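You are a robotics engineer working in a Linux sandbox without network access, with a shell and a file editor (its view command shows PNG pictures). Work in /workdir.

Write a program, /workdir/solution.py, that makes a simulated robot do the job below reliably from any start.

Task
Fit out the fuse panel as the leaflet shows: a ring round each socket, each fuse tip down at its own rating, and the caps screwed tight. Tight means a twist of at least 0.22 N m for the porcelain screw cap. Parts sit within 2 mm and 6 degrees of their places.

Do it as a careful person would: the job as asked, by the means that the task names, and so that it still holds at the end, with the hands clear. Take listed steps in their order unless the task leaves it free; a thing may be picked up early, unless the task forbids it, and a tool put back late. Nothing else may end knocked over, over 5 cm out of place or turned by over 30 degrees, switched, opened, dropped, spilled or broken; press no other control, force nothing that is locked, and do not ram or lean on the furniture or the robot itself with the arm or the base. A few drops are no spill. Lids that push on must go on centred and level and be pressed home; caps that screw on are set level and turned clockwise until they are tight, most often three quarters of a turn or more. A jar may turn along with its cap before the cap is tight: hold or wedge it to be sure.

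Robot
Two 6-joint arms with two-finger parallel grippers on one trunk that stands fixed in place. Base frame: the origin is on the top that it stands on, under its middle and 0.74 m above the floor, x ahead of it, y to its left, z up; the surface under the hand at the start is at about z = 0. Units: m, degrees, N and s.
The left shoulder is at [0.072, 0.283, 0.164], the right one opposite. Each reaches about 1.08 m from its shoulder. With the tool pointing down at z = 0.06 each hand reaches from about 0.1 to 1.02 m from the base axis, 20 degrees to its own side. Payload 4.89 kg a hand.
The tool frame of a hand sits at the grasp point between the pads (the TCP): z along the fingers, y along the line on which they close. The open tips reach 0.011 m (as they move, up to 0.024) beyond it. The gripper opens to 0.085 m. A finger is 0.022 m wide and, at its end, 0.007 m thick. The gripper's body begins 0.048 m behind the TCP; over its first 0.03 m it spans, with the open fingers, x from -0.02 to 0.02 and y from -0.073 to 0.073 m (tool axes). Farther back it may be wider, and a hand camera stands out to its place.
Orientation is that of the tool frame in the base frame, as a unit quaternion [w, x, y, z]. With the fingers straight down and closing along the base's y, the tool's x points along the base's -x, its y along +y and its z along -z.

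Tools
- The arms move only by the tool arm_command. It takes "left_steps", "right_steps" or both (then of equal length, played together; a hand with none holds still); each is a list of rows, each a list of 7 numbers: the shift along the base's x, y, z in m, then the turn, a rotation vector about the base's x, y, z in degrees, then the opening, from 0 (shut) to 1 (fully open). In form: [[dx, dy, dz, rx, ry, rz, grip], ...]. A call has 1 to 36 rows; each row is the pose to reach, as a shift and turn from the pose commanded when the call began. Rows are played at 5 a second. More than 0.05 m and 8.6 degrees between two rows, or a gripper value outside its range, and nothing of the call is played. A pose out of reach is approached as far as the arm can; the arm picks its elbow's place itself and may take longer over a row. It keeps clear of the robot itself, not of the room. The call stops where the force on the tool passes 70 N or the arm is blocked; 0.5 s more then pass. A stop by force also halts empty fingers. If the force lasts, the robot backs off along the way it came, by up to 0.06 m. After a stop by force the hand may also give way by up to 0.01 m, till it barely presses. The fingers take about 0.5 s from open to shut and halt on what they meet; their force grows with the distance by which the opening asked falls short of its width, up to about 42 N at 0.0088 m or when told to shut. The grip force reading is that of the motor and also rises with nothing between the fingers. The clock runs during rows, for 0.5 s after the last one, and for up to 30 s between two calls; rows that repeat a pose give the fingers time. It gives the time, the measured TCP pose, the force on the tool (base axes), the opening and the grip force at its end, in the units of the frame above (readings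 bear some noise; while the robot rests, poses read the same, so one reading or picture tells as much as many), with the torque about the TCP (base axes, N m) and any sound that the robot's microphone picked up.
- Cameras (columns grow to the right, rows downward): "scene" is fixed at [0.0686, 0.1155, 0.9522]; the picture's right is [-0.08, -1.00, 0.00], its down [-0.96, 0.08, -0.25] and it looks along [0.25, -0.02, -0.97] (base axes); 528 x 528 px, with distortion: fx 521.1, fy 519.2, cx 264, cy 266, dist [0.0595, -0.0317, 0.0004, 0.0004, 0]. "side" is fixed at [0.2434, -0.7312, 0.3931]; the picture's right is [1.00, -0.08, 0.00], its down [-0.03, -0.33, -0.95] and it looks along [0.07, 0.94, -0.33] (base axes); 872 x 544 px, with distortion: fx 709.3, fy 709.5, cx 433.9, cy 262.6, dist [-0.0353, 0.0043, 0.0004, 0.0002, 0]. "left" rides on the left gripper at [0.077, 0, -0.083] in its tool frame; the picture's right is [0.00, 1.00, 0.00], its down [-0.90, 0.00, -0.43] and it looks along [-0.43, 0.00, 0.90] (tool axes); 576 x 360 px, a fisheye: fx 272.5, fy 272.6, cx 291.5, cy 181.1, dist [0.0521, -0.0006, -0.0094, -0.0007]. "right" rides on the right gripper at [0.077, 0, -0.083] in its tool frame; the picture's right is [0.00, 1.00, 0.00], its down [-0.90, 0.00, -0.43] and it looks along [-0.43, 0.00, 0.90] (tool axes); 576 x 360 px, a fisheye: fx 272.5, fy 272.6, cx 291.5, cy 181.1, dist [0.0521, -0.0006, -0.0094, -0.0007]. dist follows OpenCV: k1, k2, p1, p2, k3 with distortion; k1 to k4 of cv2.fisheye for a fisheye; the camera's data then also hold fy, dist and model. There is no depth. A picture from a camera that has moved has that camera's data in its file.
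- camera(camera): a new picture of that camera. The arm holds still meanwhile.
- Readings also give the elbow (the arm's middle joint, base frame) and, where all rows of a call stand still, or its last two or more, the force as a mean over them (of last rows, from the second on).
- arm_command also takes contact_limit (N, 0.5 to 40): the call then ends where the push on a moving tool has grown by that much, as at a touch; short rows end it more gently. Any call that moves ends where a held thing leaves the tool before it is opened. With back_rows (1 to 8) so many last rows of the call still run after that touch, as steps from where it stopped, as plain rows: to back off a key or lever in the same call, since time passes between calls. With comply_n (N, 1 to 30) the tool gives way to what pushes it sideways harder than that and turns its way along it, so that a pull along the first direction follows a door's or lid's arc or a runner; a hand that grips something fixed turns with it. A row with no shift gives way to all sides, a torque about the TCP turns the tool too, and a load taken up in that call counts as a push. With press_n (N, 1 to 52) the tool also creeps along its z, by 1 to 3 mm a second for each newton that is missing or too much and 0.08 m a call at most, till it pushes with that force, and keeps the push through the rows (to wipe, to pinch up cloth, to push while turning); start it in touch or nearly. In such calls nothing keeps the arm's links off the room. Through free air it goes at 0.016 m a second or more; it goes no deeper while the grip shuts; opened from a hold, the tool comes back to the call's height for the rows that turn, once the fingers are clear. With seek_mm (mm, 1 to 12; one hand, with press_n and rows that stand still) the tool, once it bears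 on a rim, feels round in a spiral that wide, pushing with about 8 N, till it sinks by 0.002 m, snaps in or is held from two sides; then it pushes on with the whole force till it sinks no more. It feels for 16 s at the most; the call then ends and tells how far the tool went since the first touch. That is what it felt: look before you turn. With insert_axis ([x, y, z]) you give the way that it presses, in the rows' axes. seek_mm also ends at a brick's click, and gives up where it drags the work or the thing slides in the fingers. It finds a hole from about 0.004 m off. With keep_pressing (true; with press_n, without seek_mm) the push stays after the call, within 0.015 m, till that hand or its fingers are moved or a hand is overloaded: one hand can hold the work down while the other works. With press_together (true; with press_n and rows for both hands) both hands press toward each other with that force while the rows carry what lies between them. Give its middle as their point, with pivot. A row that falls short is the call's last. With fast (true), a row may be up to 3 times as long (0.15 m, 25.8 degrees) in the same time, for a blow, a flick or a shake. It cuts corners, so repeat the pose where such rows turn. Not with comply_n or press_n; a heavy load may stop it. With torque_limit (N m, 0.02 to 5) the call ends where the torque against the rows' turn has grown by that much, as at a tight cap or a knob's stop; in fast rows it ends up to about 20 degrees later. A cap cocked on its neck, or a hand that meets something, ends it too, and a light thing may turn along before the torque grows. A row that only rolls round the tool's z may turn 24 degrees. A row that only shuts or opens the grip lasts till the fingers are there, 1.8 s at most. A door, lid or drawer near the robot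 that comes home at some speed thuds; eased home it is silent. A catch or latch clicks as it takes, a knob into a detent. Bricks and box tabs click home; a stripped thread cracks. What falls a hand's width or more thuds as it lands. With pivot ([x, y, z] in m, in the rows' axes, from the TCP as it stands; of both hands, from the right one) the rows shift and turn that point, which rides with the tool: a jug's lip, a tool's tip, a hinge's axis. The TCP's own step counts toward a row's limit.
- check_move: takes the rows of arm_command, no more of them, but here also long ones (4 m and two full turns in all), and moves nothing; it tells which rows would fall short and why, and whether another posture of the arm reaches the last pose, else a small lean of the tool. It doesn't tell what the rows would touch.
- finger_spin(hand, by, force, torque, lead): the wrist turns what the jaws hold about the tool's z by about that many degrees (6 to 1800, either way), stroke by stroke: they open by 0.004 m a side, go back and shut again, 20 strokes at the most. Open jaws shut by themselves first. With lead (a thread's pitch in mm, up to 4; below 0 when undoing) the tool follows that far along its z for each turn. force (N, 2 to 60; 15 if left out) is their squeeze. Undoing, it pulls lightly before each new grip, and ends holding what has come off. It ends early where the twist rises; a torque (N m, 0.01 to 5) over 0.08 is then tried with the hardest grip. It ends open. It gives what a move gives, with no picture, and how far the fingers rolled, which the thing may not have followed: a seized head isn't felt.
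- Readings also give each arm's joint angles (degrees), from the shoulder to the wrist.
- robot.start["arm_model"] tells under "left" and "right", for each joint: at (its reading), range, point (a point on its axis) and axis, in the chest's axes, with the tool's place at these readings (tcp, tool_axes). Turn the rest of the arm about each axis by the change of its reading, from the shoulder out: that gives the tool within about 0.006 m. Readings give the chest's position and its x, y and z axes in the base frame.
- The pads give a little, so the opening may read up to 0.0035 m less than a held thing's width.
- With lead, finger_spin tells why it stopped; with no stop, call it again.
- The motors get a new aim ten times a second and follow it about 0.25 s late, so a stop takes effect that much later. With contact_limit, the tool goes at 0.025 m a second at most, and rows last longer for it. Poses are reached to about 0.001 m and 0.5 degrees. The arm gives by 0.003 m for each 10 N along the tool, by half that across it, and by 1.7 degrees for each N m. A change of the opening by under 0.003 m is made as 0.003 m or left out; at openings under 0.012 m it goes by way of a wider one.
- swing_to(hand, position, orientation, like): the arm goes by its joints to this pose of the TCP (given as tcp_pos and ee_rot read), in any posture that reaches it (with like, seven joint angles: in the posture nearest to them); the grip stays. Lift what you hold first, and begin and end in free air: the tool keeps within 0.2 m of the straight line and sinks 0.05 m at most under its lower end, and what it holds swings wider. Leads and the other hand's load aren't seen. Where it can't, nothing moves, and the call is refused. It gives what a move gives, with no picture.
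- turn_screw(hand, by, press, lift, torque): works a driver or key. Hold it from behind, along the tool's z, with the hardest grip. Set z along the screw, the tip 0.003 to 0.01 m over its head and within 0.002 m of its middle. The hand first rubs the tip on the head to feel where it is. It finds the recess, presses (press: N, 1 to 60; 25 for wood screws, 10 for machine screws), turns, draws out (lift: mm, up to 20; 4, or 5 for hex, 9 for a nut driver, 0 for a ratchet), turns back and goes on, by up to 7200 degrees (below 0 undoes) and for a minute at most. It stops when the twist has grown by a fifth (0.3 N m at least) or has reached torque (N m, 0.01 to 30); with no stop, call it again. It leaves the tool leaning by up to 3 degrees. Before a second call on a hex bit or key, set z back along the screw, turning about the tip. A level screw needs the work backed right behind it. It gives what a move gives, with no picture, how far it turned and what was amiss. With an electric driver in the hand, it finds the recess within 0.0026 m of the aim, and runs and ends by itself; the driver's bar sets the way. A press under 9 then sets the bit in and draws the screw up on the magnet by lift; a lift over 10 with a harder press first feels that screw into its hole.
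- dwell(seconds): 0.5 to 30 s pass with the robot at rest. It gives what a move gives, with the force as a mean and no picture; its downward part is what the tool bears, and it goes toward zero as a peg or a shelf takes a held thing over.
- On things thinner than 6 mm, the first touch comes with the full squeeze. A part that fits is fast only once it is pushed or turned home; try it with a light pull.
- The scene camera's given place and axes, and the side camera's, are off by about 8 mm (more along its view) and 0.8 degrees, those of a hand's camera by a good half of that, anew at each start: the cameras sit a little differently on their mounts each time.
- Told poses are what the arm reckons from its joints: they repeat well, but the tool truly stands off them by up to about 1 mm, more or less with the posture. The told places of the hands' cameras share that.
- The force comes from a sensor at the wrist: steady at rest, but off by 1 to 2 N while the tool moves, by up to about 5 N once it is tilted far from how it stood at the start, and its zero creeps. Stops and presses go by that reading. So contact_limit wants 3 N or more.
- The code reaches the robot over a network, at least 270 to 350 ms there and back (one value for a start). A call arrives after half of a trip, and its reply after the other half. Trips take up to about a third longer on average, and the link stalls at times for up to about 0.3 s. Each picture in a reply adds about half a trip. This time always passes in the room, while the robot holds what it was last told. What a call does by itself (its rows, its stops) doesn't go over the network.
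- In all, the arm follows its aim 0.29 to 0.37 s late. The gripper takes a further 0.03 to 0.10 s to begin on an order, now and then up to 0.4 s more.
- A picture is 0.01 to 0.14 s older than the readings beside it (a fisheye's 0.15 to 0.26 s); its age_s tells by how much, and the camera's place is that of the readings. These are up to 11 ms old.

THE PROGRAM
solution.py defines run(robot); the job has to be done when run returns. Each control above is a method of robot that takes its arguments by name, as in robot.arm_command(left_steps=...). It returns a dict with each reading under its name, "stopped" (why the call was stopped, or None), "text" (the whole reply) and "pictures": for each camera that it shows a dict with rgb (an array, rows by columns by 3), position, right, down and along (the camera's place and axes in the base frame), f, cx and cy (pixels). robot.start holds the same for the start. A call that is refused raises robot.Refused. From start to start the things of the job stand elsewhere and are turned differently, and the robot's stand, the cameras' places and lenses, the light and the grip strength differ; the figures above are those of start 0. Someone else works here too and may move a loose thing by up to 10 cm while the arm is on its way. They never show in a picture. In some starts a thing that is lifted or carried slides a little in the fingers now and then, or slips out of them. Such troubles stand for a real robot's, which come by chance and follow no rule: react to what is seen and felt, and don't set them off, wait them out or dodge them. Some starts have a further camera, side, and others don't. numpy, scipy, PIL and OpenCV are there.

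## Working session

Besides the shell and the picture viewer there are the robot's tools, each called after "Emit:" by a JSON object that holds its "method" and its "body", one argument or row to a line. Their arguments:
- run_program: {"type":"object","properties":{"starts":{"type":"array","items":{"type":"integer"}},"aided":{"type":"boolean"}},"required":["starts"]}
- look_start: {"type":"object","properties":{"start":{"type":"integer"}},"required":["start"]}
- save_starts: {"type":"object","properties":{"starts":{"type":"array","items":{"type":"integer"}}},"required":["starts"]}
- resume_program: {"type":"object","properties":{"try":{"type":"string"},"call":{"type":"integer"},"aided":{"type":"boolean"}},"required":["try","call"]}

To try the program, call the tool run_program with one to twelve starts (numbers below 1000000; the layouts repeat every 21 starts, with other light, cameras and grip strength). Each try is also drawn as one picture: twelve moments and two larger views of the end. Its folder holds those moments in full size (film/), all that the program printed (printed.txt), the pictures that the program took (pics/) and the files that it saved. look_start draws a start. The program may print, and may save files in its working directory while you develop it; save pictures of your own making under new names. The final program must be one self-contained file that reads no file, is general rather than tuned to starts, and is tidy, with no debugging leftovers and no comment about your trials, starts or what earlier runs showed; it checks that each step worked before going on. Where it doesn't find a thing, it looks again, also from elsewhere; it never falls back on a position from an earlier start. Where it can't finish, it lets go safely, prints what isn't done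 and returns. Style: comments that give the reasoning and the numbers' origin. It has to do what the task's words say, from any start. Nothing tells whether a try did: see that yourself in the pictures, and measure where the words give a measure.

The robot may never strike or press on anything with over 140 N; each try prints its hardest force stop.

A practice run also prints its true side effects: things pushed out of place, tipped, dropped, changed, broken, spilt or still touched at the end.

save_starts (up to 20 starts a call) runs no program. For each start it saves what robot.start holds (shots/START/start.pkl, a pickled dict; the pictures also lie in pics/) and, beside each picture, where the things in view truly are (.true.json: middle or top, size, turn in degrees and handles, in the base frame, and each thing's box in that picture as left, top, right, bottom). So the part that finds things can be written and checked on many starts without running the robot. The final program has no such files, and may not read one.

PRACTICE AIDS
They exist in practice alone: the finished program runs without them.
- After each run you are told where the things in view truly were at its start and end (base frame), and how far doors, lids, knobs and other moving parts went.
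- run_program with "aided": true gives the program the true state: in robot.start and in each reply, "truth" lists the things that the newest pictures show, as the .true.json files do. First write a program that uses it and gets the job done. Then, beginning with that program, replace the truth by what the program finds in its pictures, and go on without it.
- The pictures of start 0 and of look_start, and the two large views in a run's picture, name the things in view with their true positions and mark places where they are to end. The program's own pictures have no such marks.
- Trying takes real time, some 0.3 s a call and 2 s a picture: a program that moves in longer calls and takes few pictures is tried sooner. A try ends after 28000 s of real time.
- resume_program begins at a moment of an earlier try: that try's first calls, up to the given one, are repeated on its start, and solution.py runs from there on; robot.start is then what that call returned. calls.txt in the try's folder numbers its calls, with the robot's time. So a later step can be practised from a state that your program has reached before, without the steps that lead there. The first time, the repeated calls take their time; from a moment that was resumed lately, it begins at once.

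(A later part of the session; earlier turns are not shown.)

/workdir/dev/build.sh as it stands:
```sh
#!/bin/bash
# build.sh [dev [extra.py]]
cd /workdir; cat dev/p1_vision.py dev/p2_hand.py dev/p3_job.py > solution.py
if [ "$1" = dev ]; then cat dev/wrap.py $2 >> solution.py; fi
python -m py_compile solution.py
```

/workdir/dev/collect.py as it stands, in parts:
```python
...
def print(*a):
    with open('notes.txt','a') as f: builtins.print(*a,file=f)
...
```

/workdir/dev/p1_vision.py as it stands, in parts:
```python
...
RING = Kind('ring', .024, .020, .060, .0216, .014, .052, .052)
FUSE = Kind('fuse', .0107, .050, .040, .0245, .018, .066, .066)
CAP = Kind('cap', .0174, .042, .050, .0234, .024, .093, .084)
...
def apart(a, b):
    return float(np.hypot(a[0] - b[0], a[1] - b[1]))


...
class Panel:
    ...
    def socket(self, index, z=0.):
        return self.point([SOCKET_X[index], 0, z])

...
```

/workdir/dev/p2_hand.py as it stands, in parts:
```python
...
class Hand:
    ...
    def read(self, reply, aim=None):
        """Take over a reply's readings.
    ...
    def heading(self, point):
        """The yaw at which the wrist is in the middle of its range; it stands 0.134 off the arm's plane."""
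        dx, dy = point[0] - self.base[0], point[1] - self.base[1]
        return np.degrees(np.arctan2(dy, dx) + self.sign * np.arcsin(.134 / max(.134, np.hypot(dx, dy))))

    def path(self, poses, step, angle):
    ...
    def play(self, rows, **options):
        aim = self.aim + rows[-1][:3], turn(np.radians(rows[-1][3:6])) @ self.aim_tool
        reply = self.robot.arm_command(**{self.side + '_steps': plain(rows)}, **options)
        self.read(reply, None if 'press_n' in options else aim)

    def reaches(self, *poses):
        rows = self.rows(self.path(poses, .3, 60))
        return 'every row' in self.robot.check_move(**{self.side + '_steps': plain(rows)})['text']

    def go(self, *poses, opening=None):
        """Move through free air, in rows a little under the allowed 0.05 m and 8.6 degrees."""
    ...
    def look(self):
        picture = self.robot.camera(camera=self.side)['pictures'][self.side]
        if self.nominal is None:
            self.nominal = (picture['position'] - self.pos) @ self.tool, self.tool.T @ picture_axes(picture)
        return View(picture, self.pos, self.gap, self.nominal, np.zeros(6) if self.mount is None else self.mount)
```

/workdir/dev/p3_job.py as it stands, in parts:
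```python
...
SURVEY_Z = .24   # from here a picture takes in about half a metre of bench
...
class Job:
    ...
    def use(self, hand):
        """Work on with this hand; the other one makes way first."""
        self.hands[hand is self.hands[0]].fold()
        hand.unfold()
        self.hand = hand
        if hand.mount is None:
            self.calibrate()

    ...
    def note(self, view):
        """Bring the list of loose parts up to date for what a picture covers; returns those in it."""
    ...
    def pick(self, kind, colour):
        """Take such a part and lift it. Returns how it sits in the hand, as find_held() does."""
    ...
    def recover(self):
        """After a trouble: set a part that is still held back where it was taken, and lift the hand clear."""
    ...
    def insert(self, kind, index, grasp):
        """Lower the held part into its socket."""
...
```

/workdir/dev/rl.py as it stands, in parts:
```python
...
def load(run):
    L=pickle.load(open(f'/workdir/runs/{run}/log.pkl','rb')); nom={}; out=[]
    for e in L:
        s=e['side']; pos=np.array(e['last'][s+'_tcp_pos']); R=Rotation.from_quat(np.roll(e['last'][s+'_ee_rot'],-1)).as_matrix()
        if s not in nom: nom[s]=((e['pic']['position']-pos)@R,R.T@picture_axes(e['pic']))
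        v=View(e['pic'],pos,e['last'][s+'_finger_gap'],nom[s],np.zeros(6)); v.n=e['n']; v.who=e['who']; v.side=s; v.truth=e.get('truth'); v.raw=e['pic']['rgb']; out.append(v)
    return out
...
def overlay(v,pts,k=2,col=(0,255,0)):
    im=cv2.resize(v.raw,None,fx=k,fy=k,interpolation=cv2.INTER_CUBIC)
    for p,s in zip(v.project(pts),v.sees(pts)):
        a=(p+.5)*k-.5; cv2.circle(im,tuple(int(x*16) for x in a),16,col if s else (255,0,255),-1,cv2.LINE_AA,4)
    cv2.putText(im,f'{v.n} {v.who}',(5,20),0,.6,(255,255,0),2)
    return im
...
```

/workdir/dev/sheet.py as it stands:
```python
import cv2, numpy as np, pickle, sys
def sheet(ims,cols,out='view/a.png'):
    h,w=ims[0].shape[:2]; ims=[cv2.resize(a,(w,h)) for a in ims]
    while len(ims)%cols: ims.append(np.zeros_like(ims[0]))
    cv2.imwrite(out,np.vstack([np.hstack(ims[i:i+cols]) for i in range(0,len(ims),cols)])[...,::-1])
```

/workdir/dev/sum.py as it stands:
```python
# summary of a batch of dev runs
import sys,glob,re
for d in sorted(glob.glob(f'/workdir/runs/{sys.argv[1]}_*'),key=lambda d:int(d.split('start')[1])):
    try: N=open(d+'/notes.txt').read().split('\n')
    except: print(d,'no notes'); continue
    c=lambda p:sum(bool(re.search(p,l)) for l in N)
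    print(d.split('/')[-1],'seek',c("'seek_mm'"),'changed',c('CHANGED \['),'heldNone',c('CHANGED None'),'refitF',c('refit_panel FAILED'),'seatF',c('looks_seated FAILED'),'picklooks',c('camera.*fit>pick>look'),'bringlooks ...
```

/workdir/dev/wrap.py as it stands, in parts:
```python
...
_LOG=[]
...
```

Emit:
{"method": "run_program", "body": {
  "starts": [3,4,6,7,8,10,46,49]
}}

```text
start 3: the program ran to its end; ended at 572 s after 219 calls; force stops 0; side effects: none; picture: runs/015_start3/film.png
truly, at the start (base frame, m): fuse panel middle [0.284, 0.045, 0.027], turned 176.0 degrees; porcelain ring middle [0.185, 0.329, 0.01], turned 17.0 degrees; ten amp fuse middle [0.311, 0.194, 0.029], turned -90.0 degrees; porcelain ring middle [0.311, 0.266, 0.014], turned -90.0 degrees; twenty amp fuse middle [0.381, 0.194, 0.029], turned -90.0 degrees; porcelain ring middle [0.381, 0.266, 0.014], turned -90.0 degrees; twenty-five amp fuse middle [0.241, 0.194, 0.029], turned -90.0 degrees; porcelain screw cap middle [0.245, -0.181, 0.025], turned 83.0 degrees; porcelain screw cap middle [0.315, -0.189, 0.025], turned 83.0 degrees; porcelain screw cap middle [0.384, -0.197, 0.025], turned 83.0 degrees; box of crimp lugs middle [0.738, -0.015, 0.2], turned -91.0 degrees; fuse panel leaflet middle [0.552, 0.009, 0.133], turned -93.0 degrees; box of crimp lugs middle [0.738, -0.016, 0.16], turned -90.0 degrees; box of terminals middle [0.748, -0.169, 0.215], turned -90.0 degrees; box of wood screws middle [0.733, 0.126, 0.17], turned -91.0 degrees; box of terminals middle [0.748, -0.167, 0.165], turned -91.0 degrees
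truly, at the end (base frame, m): fuse panel middle [0.283, 0.046, 0.027], turned 176.0 degrees; porcelain ring middle [0.36, 0.04, 0.042], turned -138.0 degrees; ten amp fuse middle [0.361, 0.04, 0.041], turned -94.0 degrees; porcelain ring middle [0.283, 0.046, 0.042], turned -65.0 degrees; twenty amp fuse middle [0.283, 0.046, 0.041], turned -95.0 degrees; porcelain ring middle [0.206, 0.052, 0.042], turned -65.0 degrees; twenty-five amp fuse middle [0.205, 0.052, 0.041], turned -94.0 degrees; porcelain screw cap middle [0.361, 0.04, 0.063], turned 87.0 degrees; porcelain screw cap middle [0.283, 0.046, 0.063], turned 86.0 degrees; porcelain screw cap middle [0.205, 0.052, 0.063], turned 87.0 degrees; fuse tray middle [0.311, 0.23, 0.014], turned -90.0 degrees; fuse cap tray middle [0.315, -0.189, 0.006], turned -97.0 degrees; fuse panel leaflet middle [0.552, 0.009, 0.133], turned -93.0 degrees
All three sockets have their ring, their fuse and a tight cap.

start 4: the program ran to its end; ended at 613 s after 334 calls; force stops 0; side effects: none; picture: runs/015_start4/film.png
truly, at the start (base frame, m): fuse panel middle [0.283, 0.025, 0.027], turned -161.0 degrees; porcelain ring middle [0.241, 0.266, 0.014], turned -90.0 degrees; ten amp fuse middle [0.311, 0.194, 0.029], turned -90.0 degrees; porcelain ring middle [0.311, 0.266, 0.014], turned -90.0 degrees; twenty amp fuse middle [0.381, 0.194, 0.029], turned -90.0 degrees; porcelain ring middle [0.381, 0.266, 0.014], turned -90.0 degrees; twenty-five amp fuse middle [0.241, 0.194, 0.029], turned -90.0 degrees; porcelain screw cap middle [0.24, -0.241, 0.025], turned 101.0 degrees; porcelain screw cap middle [0.308, -0.227, 0.025], turned 101.0 degrees; porcelain screw cap middle [0.377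, -0.214, 0.025], turned 101.0 degrees; box of wood screws middle [0.733, 0.544, 0.23], turned -91.0 degrees; box of crimp lugs middle [0.738, 0.417, 0.16], turned -91.0 degrees; box of terminals middle [0.748, -0.169, 0.215], turned -90.0 degrees; box of wood screws middle [0.733, 0.545, 0.17], turned -90.0 degrees; box of terminals middle [0.748, -0.167, 0.165], turned -91.0 degrees; fuse panel leaflet middle [0.562, 0.008, 0.133], turned -92.0 degrees
truly, at the end (base frame, m): fuse panel middle [0.283, 0.025, 0.027], turned -161.0 degrees; porcelain ring middle [0.357, 0.05, 0.042], turned -100.0 degrees; ten amp fuse middle [0.356, 0.051, 0.041], turned -84.0 degrees; porcelain ring middle [0.284, 0.025, 0.042], turned -100.0 degrees; twenty amp fuse middle [0.283, 0.025, 0.041], turned -85.0 degrees; porcelain ring middle [0.21, -0.001, 0.042], turned -100.0 degrees; twenty-five amp fuse middle [0.21, -0.001, 0.041], turned -85.0 degrees; porcelain screw cap middle [0.357, 0.051, 0.063], turned 128.0 degrees; porcelain screw cap middle [0.283, 0.025, 0.063], turned 129.0 degrees; porcelain screw cap middle [0.381, -0.184, 0.023], turned 128.0 degrees; fuse cap tray middle [0.308, -0.228, 0.006], turned -79.0 degrees; fuse panel leaflet middle [0.562, 0.008, 0.133], turned -92.0 degrees; box of terminals middle [0.748, -0.169, 0.215], turned -90.0 degrees; box of terminals middle [0.748, -0.167, 0.165], turned -91.0 degrees; box of wall plugs middle [0.743, -0.483, 0.26], turned -90.0 degrees; box of wall plugs middle [0.743, -0.486, 0.18], turned -91.0 degrees
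Socket 2: the right arm was stopped: stopped in row 4 (right hand): the held thing left the tool; the commanded pose is now the measured one.
Socket 3: the left arm was stopped: stopped in row 4 (left hand): the held thing left the tool; the commanded pose is now the measured one.
Socket 3: no cap was found standing on the bench.
Socket 3: no cap was found standing on the bench.
Socket 3: no cap was found standing on the bench.
Socket 3: no cap was found standing on the bench.
Giving up: the cap could not be fitted.
Not done: cap in socket 3

start 6: the program ran to its end; ended at 532 s after 197 calls; force stops 0; side effects: none; picture: runs/015_start6/film.png
truly, at the start (base frame, m): fuse panel middle [0.28, -0.02, 0.027], turned 35.0 degrees; porcelain ring middle [0.152, 0.24, 0.01], turned -82.0 degrees; ten amp fuse middle [0.311, 0.194, 0.029], turned -90.0 degrees; porcelain ring middle [0.311, 0.266, 0.014], turned -90.0 degrees; twenty amp fuse middle [0.381, 0.194, 0.029], turned -90.0 degrees; porcelain ring middle [0.381, 0.266, 0.014], turned -90.0 degrees; twenty-five amp fuse middle [0.241, 0.194, 0.029], turned -90.0 degrees; porcelain screw cap middle [0.228, -0.246, 0.025], turned 98.0 degrees; porcelain screw cap middle [0.297, -0.236, 0.025], turned 98.0 degrees; porcelain screw cap middle [0.366, -0.227, 0.025], turned 98.0 degrees; box of wood screws middle [0.733, 0.544, 0.23], turned -91.0 degrees; box of wood screws middle [0.733, 0.545, 0.17], turned -90.0 degrees; box of crimp lugs middle [0.738, 0.417, 0.16], turned -91.0 degrees; box of terminals middle [0.748, -0.169, 0.215], turned -90.0 degrees; box of wood screws middle [0.817, 0.546, 0.23], turned -90.0 degrees; box of terminals middle [0.748, -0.167, 0.165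], turned -91.0 degrees
truly, at the end (base frame, m): fuse panel middle [0.278, -0.017, 0.027], turned 36.0 degrees; porcelain ring middle [0.215, -0.063, 0.042], turned -67.0 degrees; ten amp fuse middle [0.215, -0.063, 0.041], turned -69.0 degrees; porcelain ring middle [0.279, -0.018, 0.042], turned -84.0 degrees; twenty amp fuse middle [0.278, -0.018, 0.041], turned -69.0 degrees; porcelain ring middle [0.342, 0.028, 0.042], turned -84.0 degrees; twenty-five amp fuse middle [0.342, 0.028, 0.041], turned -69.0 degrees; porcelain screw cap middle [0.215, -0.063, 0.063], turned 139.0 degrees; porcelain screw cap middle [0.278, -0.017, 0.063], turned 141.0 degrees; porcelain screw cap middle [0.342, 0.028, 0.063], turned 142.0 degrees; fuse panel leaflet middle [0.557, -0.014, 0.133], turned -92.0 degrees; fuse tray middle [0.311, 0.23, 0.014], turned -90.0 degrees; fuse cap tray middle [0.297, -0.236, 0.006], turned -82.0 degrees; box of crimp lugs middle [0.738, -0.015, 0.2], turned -91.0 degrees; box of crimp lugs middle [0.738, -0.016, 0.16], turned -90.0 degrees; box of wood screws middle [0.733, 0.126, 0.17], turned -91.0 degrees
All three sockets have their ring, their fuse and a tight cap.

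start 7: the program ran to its end; ended at 574 s after 213 calls; force stops 0; side effects: none; picture: runs/015_start7/film.png
truly, at the start (base frame, m): fuse panel middle [0.292, 0.041, 0.027], turned -14.0 degrees; porcelain ring middle [0.145, 0.259, 0.01], turned 93.0 degrees; ten amp fuse middle [0.311, 0.194, 0.029], turned -90.0 degrees; porcelain ring middle [0.311, 0.266, 0.014], turned -90.0 degrees; twenty amp fuse middle [0.381, 0.194, 0.029], turned -90.0 degrees; porcelain ring middle [0.381, 0.266, 0.014], turned -90.0 degrees; twenty-five amp fuse middle [0.241, 0.194, 0.029], turned -90.0 degrees; porcelain screw cap middle [0.228, -0.206, 0.025], turned 98.0 degrees; porcelain screw cap middle [0.297, -0.197, 0.025], turned 98.0 degrees; porcelain screw cap middle [0.366, -0.188, 0.025], turned 98.0 degrees; box of wood screws middle [0.733, 0.544, 0.23], turned -91.0 degrees; box of wood screws middle [0.733, 0.545, 0.17], turned -90.0 degrees; box of terminals middle [0.748, -0.169, 0.215], turned -90.0 degrees; box of crimp lugs middle [0.738, -0.015, 0.2], turned -91.0 degrees; box of crimp lugs middle [0.738, 0.417, 0.16], turned -91.0 degrees; box of terminals middle [0.748, -0.167, 0.165], turned -91.0 degrees
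truly, at the end (base frame, m): fuse panel middle [0.291, 0.043, 0.027], turned -15.0 degrees; porcelain ring middle [0.215, 0.062, 0.042], turned 138.0 degrees; ten amp fuse middle [0.215, 0.062, 0.041], turned -90.0 degrees; porcelain ring middle [0.292, 0.042, 0.042], turned -135.0 degrees; twenty amp fuse middle [0.291, 0.043, 0.041], turned -90.0 degrees; porcelain ring middle [0.367, 0.023, 0.042], turned -147.0 degrees; twenty-five amp fuse middle [0.366, 0.023, 0.041], turned -90.0 degrees; porcelain screw cap middle [0.215, 0.062, 0.063], turned 88.0 degrees; porcelain screw cap middle [0.291, 0.043, 0.063], turned 91.0 degrees; porcelain screw cap middle [0.367, 0.023, 0.063], turned 88.0 degrees; fuse panel leaflet middle [0.55, 0.041, 0.133], turned -88.0 degrees; fuse tray middle [0.311, 0.23, 0.014], turned -90.0 degrees; fuse cap tray middle [0.297, -0.197, 0.006], turned -82.0 degrees; box of crimp lugs middle [0.738, -0.015, 0.2], turned -91.0 degrees; box of crimp lugs middle [0.738, -0.016, 0.16], turned -90.0 degrees; box of wood screws middle [0.733, 0.126, 0.17], turned -91.0 degrees
All three sockets have their ring, their fuse and a tight cap.

start 8: the program ran to its end; ended at 542 s after 200 calls; force stops 0; side effects: none; picture: runs/015_start8/film.png
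truly, at the start (base frame, m): fuse panel middle [0.209, -0.006, 0.027], turned 23.0 degrees; porcelain ring middle [0.253, 0.345, 0.01], turned -179.0 degrees; ten amp fuse middle [0.311, 0.194, 0.029], turned -90.0 degrees; porcelain ring middle [0.311, 0.266, 0.014], turned -90.0 degrees; twenty amp fuse middle [0.381, 0.194, 0.029], turned -90.0 degrees; porcelain ring middle [0.381, 0.266, 0.014], turned -90.0 degrees; twenty-five amp fuse middle [0.241, 0.194, 0.029], turned -90.0 degrees; porcelain screw cap middle [0.236, -0.208, 0.025], turned 87.0 degrees; porcelain screw cap middle [0.306, -0.212, 0.025], turned 87.0 degrees; porcelain screw cap middle [0.376, -0.216, 0.025], turned 87.0 degrees; box of crimp lugs middle [0.738, -0.015, 0.2], turned -91.0 degrees; fuse panel leaflet middle [0.554, -0.108, 0.133], turned -88.0 degrees; box of crimp lugs middle [0.738, -0.016, 0.16], turned -90.0 degrees; box of terminals middle [0.748, -0.169, 0.215], turned -90.0 degrees; box of terminals middle [0.748, -0.167, 0.165], turned -91.0 degrees; box of wood screws middle [0.733, 0.126, 0.17], turned -91.0 degrees
truly, at the end (base frame, m): fuse panel middle [0.208, -0.004, 0.027], turned 23.0 degrees; porcelain ring middle [0.136, -0.034, 0.042], turned -176.0 degrees; ten amp fuse middle [0.136, -0.034, 0.041], turned -82.0 degrees; porcelain ring middle [0.209, -0.004, 0.042], turned -98.0 degrees; twenty amp fuse middle [0.208, -0.004, 0.041], turned -82.0 degrees; porcelain ring middle [0.28, 0.026, 0.042], turned -98.0 degrees; twenty-five amp fuse middle [0.279, 0.026, 0.041], turned -82.0 degrees; porcelain screw cap middle [0.136, -0.034, 0.063], turned -107.0 degrees; porcelain screw cap middle [0.208, -0.004, 0.063], turned 111.0 degrees; porcelain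 screw cap middle [0.28, 0.026, 0.063], turned 110.0 degrees; fuse tray middle [0.311, 0.23, 0.014], turned -90.0 degrees; fuse cap tray middle [0.306, -0.212, 0.006], turned -93.0 degrees; fuse panel leaflet middle [0.554, -0.108, 0.133], turned -88.0 degrees
All three sockets have their ring, their fuse and a tight cap.

start 10: the program ran to its end; ended at 557 s after 217 calls; force stops 0; side effects: none; picture: runs/015_start10/film.png
truly, at the start (base frame, m): fuse panel middle [0.294, -0.026, 0.027], turned 142.0 degrees; porcelain ring middle [0.153, 0.325, 0.01], turned -73.0 degrees; ten amp fuse middle [0.311, 0.194, 0.029], turned -90.0 degrees; porcelain ring middle [0.311, 0.266, 0.014], turned -90.0 degrees; twenty amp fuse middle [0.381, 0.194, 0.029], turned -90.0 degrees; porcelain ring middle [0.381, 0.266, 0.014], turned -90.0 degrees; twenty-five amp fuse middle [0.241, 0.194, 0.029], turned -90.0 degrees; porcelain screw cap middle [0.233, -0.232, 0.025], turned 95.0 degrees; porcelain screw cap middle [0.303, -0.226, 0.025], turned 95.0 degrees; porcelain screw cap middle [0.373, -0.22, 0.025], turned 95.0 degrees; box of terminals middle [0.748, -0.169, 0.215], turned -90.0 degrees; fuse panel leaflet middle [0.555, -0.02, 0.133], turned -91.0 degrees; box of terminals middle [0.748, -0.167, 0.165], turned -91.0 degrees; box of crimp lugs middle [0.738, 0.417, 0.16], turned -91.0 degrees; box of crimp lugs middle [0.738, -0.015, 0.2], turned -91.0 degrees; box of crimp lugs middle [0.738, -0.016, 0.16], turned -90.0 degrees
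truly, at the end (base frame, m): fuse panel middle [0.293, -0.025, 0.027], turned 142.0 degrees; porcelain ring middle [0.355, -0.073, 0.042], turned 109.0 degrees; ten amp fuse middle [0.355, -0.072, 0.041], turned -113.0 degrees; porcelain ring middle [0.293, -0.025, 0.042], turned -97.0 degrees; twenty amp fuse middle [0.293, -0.025, 0.041], turned -114.0 degrees; porcelain ring middle [0.232, 0.022, 0.042], turned -98.0 degrees; twenty-five amp fuse middle [0.231, 0.023, 0.041], turned -113.0 degrees; porcelain screw cap middle [0.355, -0.072, 0.063], turned 51.0 degrees; porcelain screw cap middle [0.293, -0.025, 0.063], turned 45.0 degrees; porcelain screw cap middle [0.231, 0.023, 0.063], turned 45.0 degrees; fuse tray middle [0.311, 0.23, 0.014], turned -90.0 degrees; fuse cap tray middle [0.303, -0.226, 0.006], turned -85.0 degrees; fuse panel leaflet middle [0.555, -0.02, 0.133], turned -91.0 degrees
All three sockets have their ring, their fuse and a tight cap.

start 46: the program ran to its end; ended at 440 s after 314 calls; force stops 0; side effects: none; picture: runs/015_start46/film.png
truly, at the start (base frame, m): fuse panel middle [0.283, 0.025, 0.027], turned -161.0 degrees; porcelain ring middle [0.241, 0.266, 0.014], turned -90.0 degrees; ten amp fuse middle [0.311, 0.194, 0.029], turned -90.0 degrees; porcelain ring middle [0.311, 0.266, 0.014], turned -90.0 degrees; twenty amp fuse middle [0.381, 0.194, 0.029], turned -90.0 degrees; porcelain ring middle [0.381, 0.266, 0.014], turned -90.0 degrees; twenty-five amp fuse middle [0.241, 0.194, 0.029], turned -90.0 degrees; porcelain screw cap middle [0.24, -0.241, 0.025], turned 101.0 degrees; porcelain screw cap middle [0.308, -0.227, 0.025], turned 101.0 degrees; porcelain screw cap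 middle [0.377, -0.214, 0.025], turned 101.0 degrees; box of wood screws middle [0.733, 0.544, 0.23], turned -91.0 degrees; box of crimp lugs middle [0.738, 0.417, 0.16], turned -91.0 degrees; box of crimp lugs middle [0.738, -0.015, 0.2], turned -91.0 degrees; box of terminals middle [0.748, -0.169, 0.215], turned -90.0 degrees; box of wood screws middle [0.733, 0.545, 0.17], turned -90.0 degrees; box of terminals middle [0.748, 0.265, 0.165], turned -89.0 degrees
truly, at the end (base frame, m): fuse panel middle [0.283, 0.025, 0.027], turned -161.0 degrees; porcelain ring middle [0.357, 0.051, 0.042], turned -94.0 degrees; ten amp fuse middle [0.357, 0.051, 0.041], turned -85.0 degrees; porcelain ring middle [0.284, 0.025, 0.042], turned -101.0 degrees; twenty amp fuse middle [0.371, 0.222, 0.026], turned -86.0 degrees; porcelain ring middle [0.21, -0.001, 0.042], turned -101.0 degrees; twenty-five amp fuse middle [0.241, 0.194, 0.029], turned -90.0 degrees; porcelain screw cap middle [0.24, -0.241, 0.025], turned 101.0 degrees; porcelain screw cap middle [0.308, -0.227, 0.025], turned 101.0 degrees; porcelain screw cap middle [0.377, -0.214, 0.025], turned 101.0 degrees; fuse cap tray middle [0.308, -0.227, 0.006], turned -79.0 degrees
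Socket 2: the right arm was stopped: stopped in row 4 (right hand): the held thing left the tool; the commanded pose is now the measured one.
Socket 2: the 20 A fuse could not be taken.
Socket 2: no 20 A fuse was found standing on the bench.
Socket 2: the 20 A fuse could not be taken.
Socket 2: no 20 A fuse was found standing on the bench.
Giving up: the 20 A fuse could not be fitted.
Not done: fuse in socket 2, fuse in socket 3, cap in socket 1, cap in socket 2, cap in socket 3

start 49: the program ran to its end; ended at 580 s after 207 calls; force stops 0; side effects: none; picture: runs/015_start49/film.png
truly, at the start (base frame, m): fuse panel middle [0.292, 0.041, 0.027], turned -14.0 degrees; porcelain ring middle [0.145, 0.259, 0.01], turned 93.0 degrees; ten amp fuse middle [0.311, 0.194, 0.029], turned -90.0 degrees; porcelain ring middle [0.311, 0.266, 0.014], turned -90.0 degrees; twenty amp fuse middle [0.381, 0.194, 0.029], turned -90.0 degrees; porcelain ring middle [0.381, 0.266, 0.014], turned -90.0 degrees; twenty-five amp fuse middle [0.241, 0.194, 0.029], turned -90.0 degrees; porcelain screw cap middle [0.228, -0.206, 0.025], turned 98.0 degrees; porcelain screw cap middle [0.297, -0.197, 0.025], turned 98.0 degrees; porcelain screw cap middle [0.366, -0.188, 0.025], turned 98.0 degrees; box of terminals middle [0.748, -0.169, 0.215], turned -90.0 degrees; box of crimp lugs middle [0.738, -0.015, 0.2], turned -91.0 degrees; box of terminals middle [0.748, -0.167, 0.165], turned -91.0 degrees; box of crimp lugs middle [0.738, -0.016, 0.16], turned -90.0 degrees; fuse panel leaflet middle [0.55, 0.041, 0.133], turned -88.0 degrees; box of wood screws middle [0.733, 0.544, 0.23], turned -91.0 degrees
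truly, at the end (base frame, m): fuse panel middle [0.291, 0.044, 0.027], turned -15.0 degrees; porcelain ring middle [0.216, 0.063, 0.042], turned 138.0 degrees; ten amp fuse middle [0.215, 0.063, 0.041], turned -89.0 degrees; porcelain ring middle [0.292, 0.043, 0.042], turned -135.0 degrees; twenty amp fuse middle [0.291, 0.044, 0.041], turned -91.0 degrees; porcelain ring middle [0.367, 0.023, 0.042], turned -75.0 degrees; twenty-five amp fuse middle [0.366, 0.024, 0.041], turned -90.0 degrees; porcelain screw cap middle [0.216, 0.064, 0.063], turned 89.0 degrees; porcelain screw cap middle [0.291, 0.044, 0.063], turned 51.0 degrees; porcelain screw cap middle [0.367, 0.024, 0.063], turned 91.0 degrees; fuse panel leaflet middle [0.55, 0.041, 0.133], turned -88.0 degrees; fuse tray middle [0.311, 0.23, 0.014], turned -90.0 degrees; fuse cap tray middle [0.297, -0.197, 0.006], turned -82.0 degrees; box of crimp lugs middle [0.738, -0.015, 0.2], turned -91.0 degrees; box of crimp lugs middle [0.738, -0.016, 0.16], turned -90.0 degrees; box of wood screws middle [0.733, 0.126, 0.17], turned -91.0 degrees
All three sockets have their ring, their fuse and a tight cap.
```

```bash
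cd /workdir && python dev/sum.py 015
```

```text
015_start3 seek 2 changed 0 heldNone 0 refitF 0 seatF 0 picklooks 10 bringlooks 9 seatlooks 9 cal 2 tw ['0.34', '0.36', '0.34'] REF 0 | OK 
015_start4 seek 0 changed 0 heldNone 0 refitF 0 seatF 0 picklooks 11 bringlooks 8 seatlooks 8 cal 2 tw ['0.39', '0.36'] REF 0 | Socket 2: the right arm was stopped: stopped in row 4 (right hand): the held thing left the tool; the commanded pose is now the measured one. Socket 3: the left arm was stopped: stopped in row 4 (left hand): the held thing left the tool; the commanded pose is now the measured one. Socket 3: no cap was found standing on the bench. Socket 3: no cap was found standing on the bench. Socket 3: no cap w
015_start6 seek 1 changed 0 heldNone 0 refitF 0 seatF 0 picklooks 9 bringlooks 9 seatlooks 9 cal 2 tw ['0.49', '0.40', '0.38'] REF 0 | OK 
015_start7 seek 0 changed 0 heldNone 1 refitF 0 seatF 0 picklooks 11 bringlooks 9 seatlooks 9 cal 2 tw ['0.34', '0.40', '0.34'] REF 0 | OK 
015_start8 seek 0 changed 0 heldNone 0 refitF 0 seatF 0 picklooks 10 bringlooks 9 seatlooks 9 cal 2 tw ['0.67', '0.67', '0.63'] REF 0 | OK 
015_start10 seek 1 changed 0 heldNone 0 refitF 0 seatF 0 picklooks 10 bringlooks 9 seatlooks 9 cal 2 tw ['0.34', '0.40', '0.41'] REF 0 | OK 
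015_start46 seek 0 changed 1 heldNone 0 refitF 0 seatF 0 picklooks 27 bringlooks 4 seatlooks 4 cal 1 tw [] REF 0 | Socket 2: the right arm was stopped: stopped in row 4 (right hand): the held thing left the tool; the commanded pose is now the measured one. Socket 2: the 20 A fuse could not be taken. Socket 2: no 20 A fuse was found standing on the bench. Socket 2: the 20 A fuse could not be taken. Socket 2: no 20 A fuse was found standing on the bench. Giving up: the 20 A fuse could not be fitted. Not done: fu
015_start49 seek 0 changed 0 heldNone 0 refitF 0 seatF 0 picklooks 11 bringlooks 9 seatlooks 9 cal 2 tw ['0.45', '0.81', '0.45'] REF 0 | OK 
/workdir/dev/sum.py:7: SyntaxWarning: invalid escape sequence '\['
  print(d.split('/')[-1],'seek',c("'seek_mm'"),'changed',c('CHANGED \['),'heldNone',c('CHANGED None'),'refitF',c('refit_panel FAILED'),'seatF',c('looks_seated FAILED'),'picklooks',c('camera.*fit>pick>look'),'bringlooks',c('camera.*bring>look'),'seatlooks',c('camera.*looks_seated>look'),'cal',c('camera.*calibrate>lookouts'),'tw',[l.split()[-1] for l in N if '# screw' in l],'REF',c('REFUSED'),'|',open(d+'/printed.txt').read().replace('All three sockets have their ring, their fuse and a tight cap.','OK').replace('\n',' ')[:400])
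```

```bash
cd /workdir && sed -i "s/c('CHANGED \\\\\[')/c(r'CHANGED \\\\[')/" dev/sum.py; for s in 4 46; do echo == $s; grep -B7 -A12 "held thing left" runs/015_start$s/notes.txt | cut -c1-210; done
```

```text
== 4
85 camera fit>pick>look
   # note blue[381.3 194.3  54. ]
86 t131 r pick>take>go [381.3 194.4  90.5] yaw 20 gap 39.6 F [0.0, 0.0, 0.3] Mz 0.01    
87 t133 r pick>take>feel [381.  194.5  60.5] yaw 20 gap 39.6 F [-1.0, 0.2, 0.2] Mz 0.01 {'contact_limit': 5}   
88 camera pick>take>look
   # find_held fuse [ 0.2 -0.  -6.5  0.1] same
89 t135 r pick>take>jaws [381.  194.5  60.8] yaw 20 gap 21.2 F [-0.3, 0.8, 1.0] Mz 0.01    
90 t137 r pick>take>go [380.6 193.9 144.7] yaw 20 gap 0.0 F [-0.4, 0.9, 0.8] Mz 0.0  stopped in row 4 (right hand): the held thing left the tool;  
91 t138 r fit>recover>go [380.6 194.  144.6] yaw 20 gap 40.0 F [-0.7, 0.7, 0.2] Mz -0.01    
93 t140 r fit>pick>go [381.2 194.  120.6] yaw 20 gap 40.0 F [-0.3, 0.6, 0.1] Mz 0.02    
94 camera fit>pick>look
   # note blue[381.5 190.4  54. ]
95 t142 r pick>take>go [381.7 190.4  90.3] yaw 20 gap 40.0 F [-0.1, 0.3, 0.7] Mz 0.01    
96 t144 r pick>take>feel [381.6 190.6  60.9] yaw 20 gap 40.0 F [-0.5, 0.4, 0.9] Mz 0.01 {'contact_limit': 5}   
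97 camera pick>take>look
   # find_held fuse [-0.1 -0.  -6.9  0.1] same
98 t146 r pick>take>jaws [381.6 190.6  60.8] yaw 20 gap 20.8 F [-0.4, 0.7, 0.8] Mz 0.02    
99 t148 r pick>take>go [381.6 190.9 145.3] yaw 20 gap 20.8 F [-0.3, 0.4, 0.3] Mz 0.0    
101 t150 r insert>bring>go [283.8  24.2 144.9] yaw 19 gap 20.8 F [-0.3, 0.5, 0.1] Mz 0.0    
102 camera insert>bring>look
--
187 camera fit>pick>look
   # note cap[ 377.  -213.7   46. ]
188 t430 l pick>take>go [ 377.2 -213.5   80.8] yaw -20 gap 50.4 F [-0.1, 0.2, 0.8] Mz 0.01    
189 t433 l pick>take>feel [ 377.3 -213.8   45.2] yaw -20 gap 50.4 F [-0.7, -0.2, 1.5] Mz 0.01 {'contact_limit': 5}   
190 camera pick>take>look
   # find_held cap [-0.3  0.   0.8 -0.1] same
191 t435 l pick>take>jaws [ 377.2 -213.8   45.5] yaw -20 gap 34.8 F [-0.3, -0.6, 1.1] Mz -0.01    
192 t437 l pick>take>go [ 376.8 -213.5  145.5] yaw -20 gap 0.0 F [0.1, -0.8, 0.0] Mz -0.01  stopped in row 4 (left hand): the held thing left the tool;  {'heard': 'thud'} 
193 t439 l fit>recover>go [ 376.8 -213.5  145.5] yaw -20 gap 40.0 F [0.2, -0.7, -0.1] Mz -0.01    
195 t441 l fit>pick>go [ 376.9 -213.6  105.3] yaw -20 gap 50.1 F [-0.3, -0.3, 0.4] Mz 0.0    
196 camera fit>pick>look
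   # note 
198 t444 l choose>lookouts>go [ 359.8 -299.8  239.7] yaw -45 gap 84.8 F [0.5, -0.5, 0.5] Mz -0.01    
199 camera choose>lookouts>look
   # note 
201 t448 l choose>lookouts>go [ 359.7 -119.6  239.8] yaw -18 gap 84.8 F [0.0, -0.3, 0.2] Mz 0.0    
202 camera choose>lookouts>look
   # note 
204 t452 l choose>lookouts>go [ 260.  -200.5  239.6] yaw -30 gap 84.8 F [-0.3, 0.1, 1.0] Mz 0.0    
205 camera choose>lookouts>look
== 46
85 camera fit>pick>look
   # note blue[380.6 194.5  54. ]
86 t132 r pick>take>go [380.4 194.3  90.5] yaw 20 gap 39.5 F [0.6, -0.3, 0.4] Mz 0.0    
87 t134 r pick>take>feel [380.3 194.4  60.2] yaw 20 gap 39.5 F [0.5, 0.3, -0.3] Mz 0.01 {'contact_limit': 5}   
88 camera pick>take>look
   # find_held fuse [ 0.3 -0.  -6.2 -0.3] same
89 t136 r pick>take>jaws [380.4 194.3  60.5] yaw 20 gap 21.3 F [0.4, -0.6, 0.3] Mz 0.01    
90 t137 r pick>take>go [380.4 194.5 144.7] yaw 20 gap 0.0 F [0.1, -0.5, -0.4] Mz 0.0  stopped in row 4 (right hand): the held thing left the tool;  
91 t139 r fit>recover>go [380.4 194.5 144.8] yaw 20 gap 40.1 F [0.1, 0.1, 0.0] Mz -0.01    
93 t141 r fit>pick>go [380.9 194.6 120.5] yaw 20 gap 40.1 F [0.4, 0.1, 0.1] Mz 0.01    
94 camera fit>pick>look
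   # note 
96 t144 r choose>lookouts>go [360.1 120.3 239.9] yaw 18 gap 85.1 F [0.7, 0.2, -0.4] Mz -0.01    
97 camera choose>lookouts>look
   # note yellow[240.4 194.7  54. ] blue[372.  203.3  54. ]
99 t149 r fit>pick>go [372.4 203.6 120.3] yaw -40 gap 40.5 F [0.2, -0.4, 0.3] Mz 0.01    
100 camera fit>pick>look
   # note yellow[240.3 194.6  54. ]
102 t153 r choose>lookouts>go [359.9 119.8 239.9] yaw 18 gap 85.1 F [0.3, 0.2, 0.0] Mz 0.0    
103 camera choose>lookouts>look
```

```bash
cd /workdir && cat > /tmp/a.py <<'E'
import sys; sys.path.insert(0,"/workdir/dev")
from rl import *
ims=[]
for run in ['015_start4','015_start46']:
    V=load(run); N=open(f'runs/{run}/notes.txt').read().split('\n')
    for l in N:
        if 'held thing left' in l:
            n=int(l.split()[0]); vs=[v for v in V if v.n>n][:2]
            ims+=[overlay(v,np.zeros((0,3)),1) for v in vs]
sheet(ims,2)
E
python /tmp/a.py
```

```text
(no output)
```

View /workdir/view/a.png

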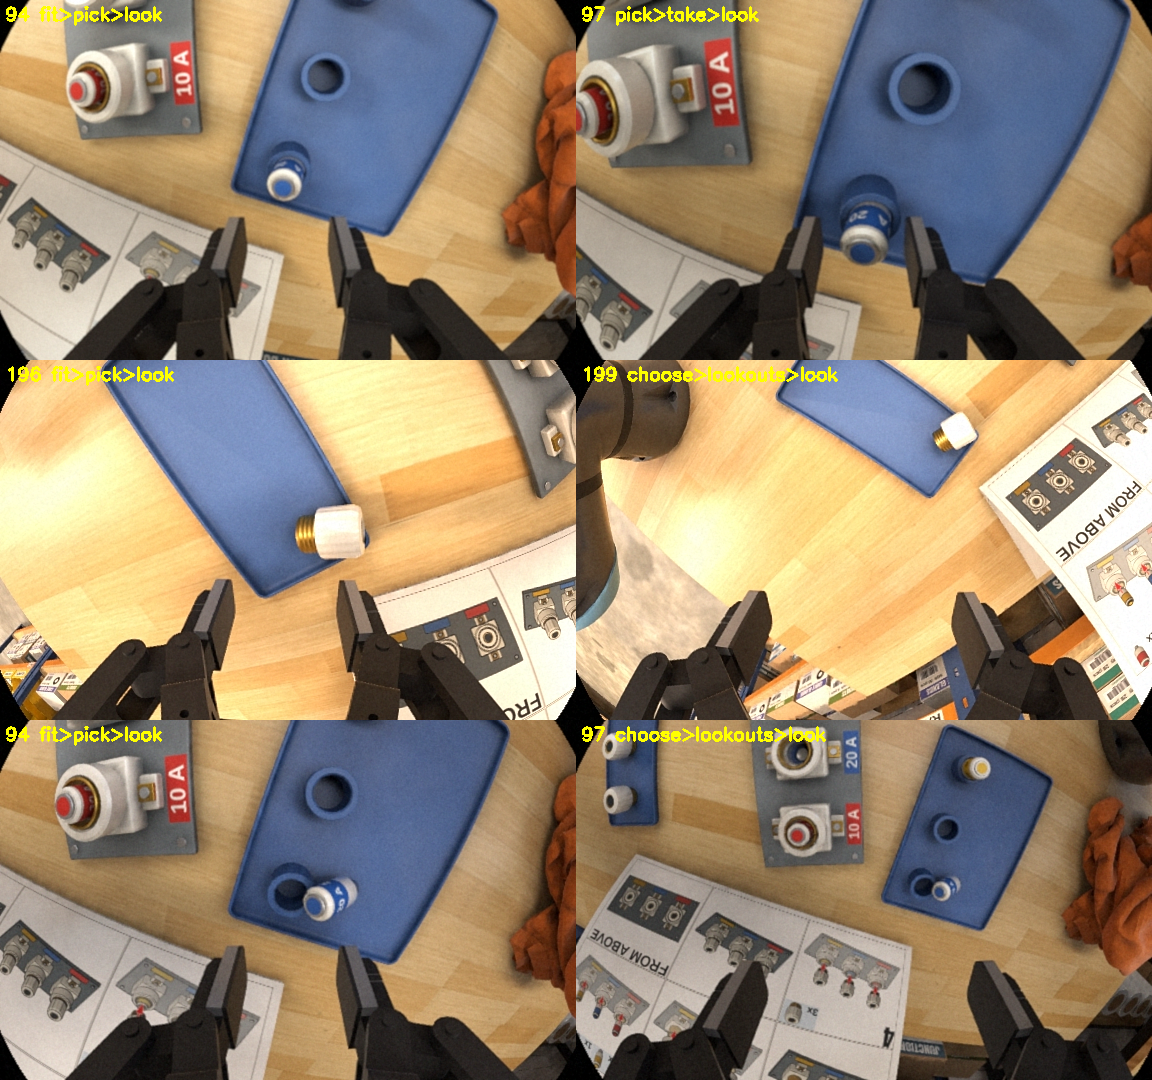

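```bash
cd /workdir && cat > dev/x_drop.py <<'E'

def experiment(robot):
    job=Job(robot); rng=np.random.default_rng(int(abs(robot.start['left_tcp_pos'][0]*1e4))+int(robot.start['pictures']['left']['rgb'].sum())%1000)
    job.use(job.hands[0]); out=[]
    NM={'red':'ten amp','blue':'twenty amp','yellow':'twenty-five amp'}
    for kind,colour in [(FUSE,'blue'),(RING,None),(FUSE,'red'),(RING,None),(FUSE,'yellow'),(CAP,None),(CAP,None),(CAP,None)]:
        try:
            job.parts=[p for p in job.parts if all(apart(p.top,o)>.03 for o in out)]
            job.pick(kind,colour); h=job.hand; u=rng.random()
            f=0 if u<.5 else rng.uniform(.1,1)
            xy=h.aim[:2]+f*(job.panel.socket(rng.integers(3))[:2]-h.aim[:2])+rng.normal(0,.004,2)
            h.go([*xy,rng.uniform(.10,.145) if f==0 else .145,h.yaw,rng.uniform(-12,12)])
            d=rng.normal(0,.012,2)*(f>0); h.opening=.085
            h.play([[*(d*k),0,0,0,0,1] for k in (1,2,3)]); job.taken=None
            h.go([*h.aim[:2],SURVEY_Z,150*h.aim[1],0]); note('DROP',kind.name,colour)
            def pic(tag):
                h.look(); _LOG[-1]['who']=f'{tag} {kind.name} {colour}'; return _LOG[-1]['truth']
            T=pic('survey'); name=NM.get(colour,'porcelain ring' if kind is RING else 'screw cap')
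            T=[t for t in T if name in t['name'] and all(apart(t['centre'],o)>.01 for o in out) and (kind is FUSE or all(apart(t['centre'],p.top)>.004 for p in job.parts))]
            if not T: print('gone',name); continue
            t=min(T,key=lambda t:apart(t['centre'],h.pos)); c=np.array(t['centre']); out.append(c); print(name,c,t['tilt'],'%.3f'%apart(c,xy))
            for roll in (100,0,-100):
                pose=[*(c[:2]+rng.normal(0,.004,2)),.125,h.heading(c)+roll,0]
                if h.reaches(pose): h.go(pose); pic('close'); _LOG[-1]['target']=t
        except Trouble as e: print(e); job.recover()
E
dev/build.sh dev dev/x_drop.py
```

```text
(no output)
```

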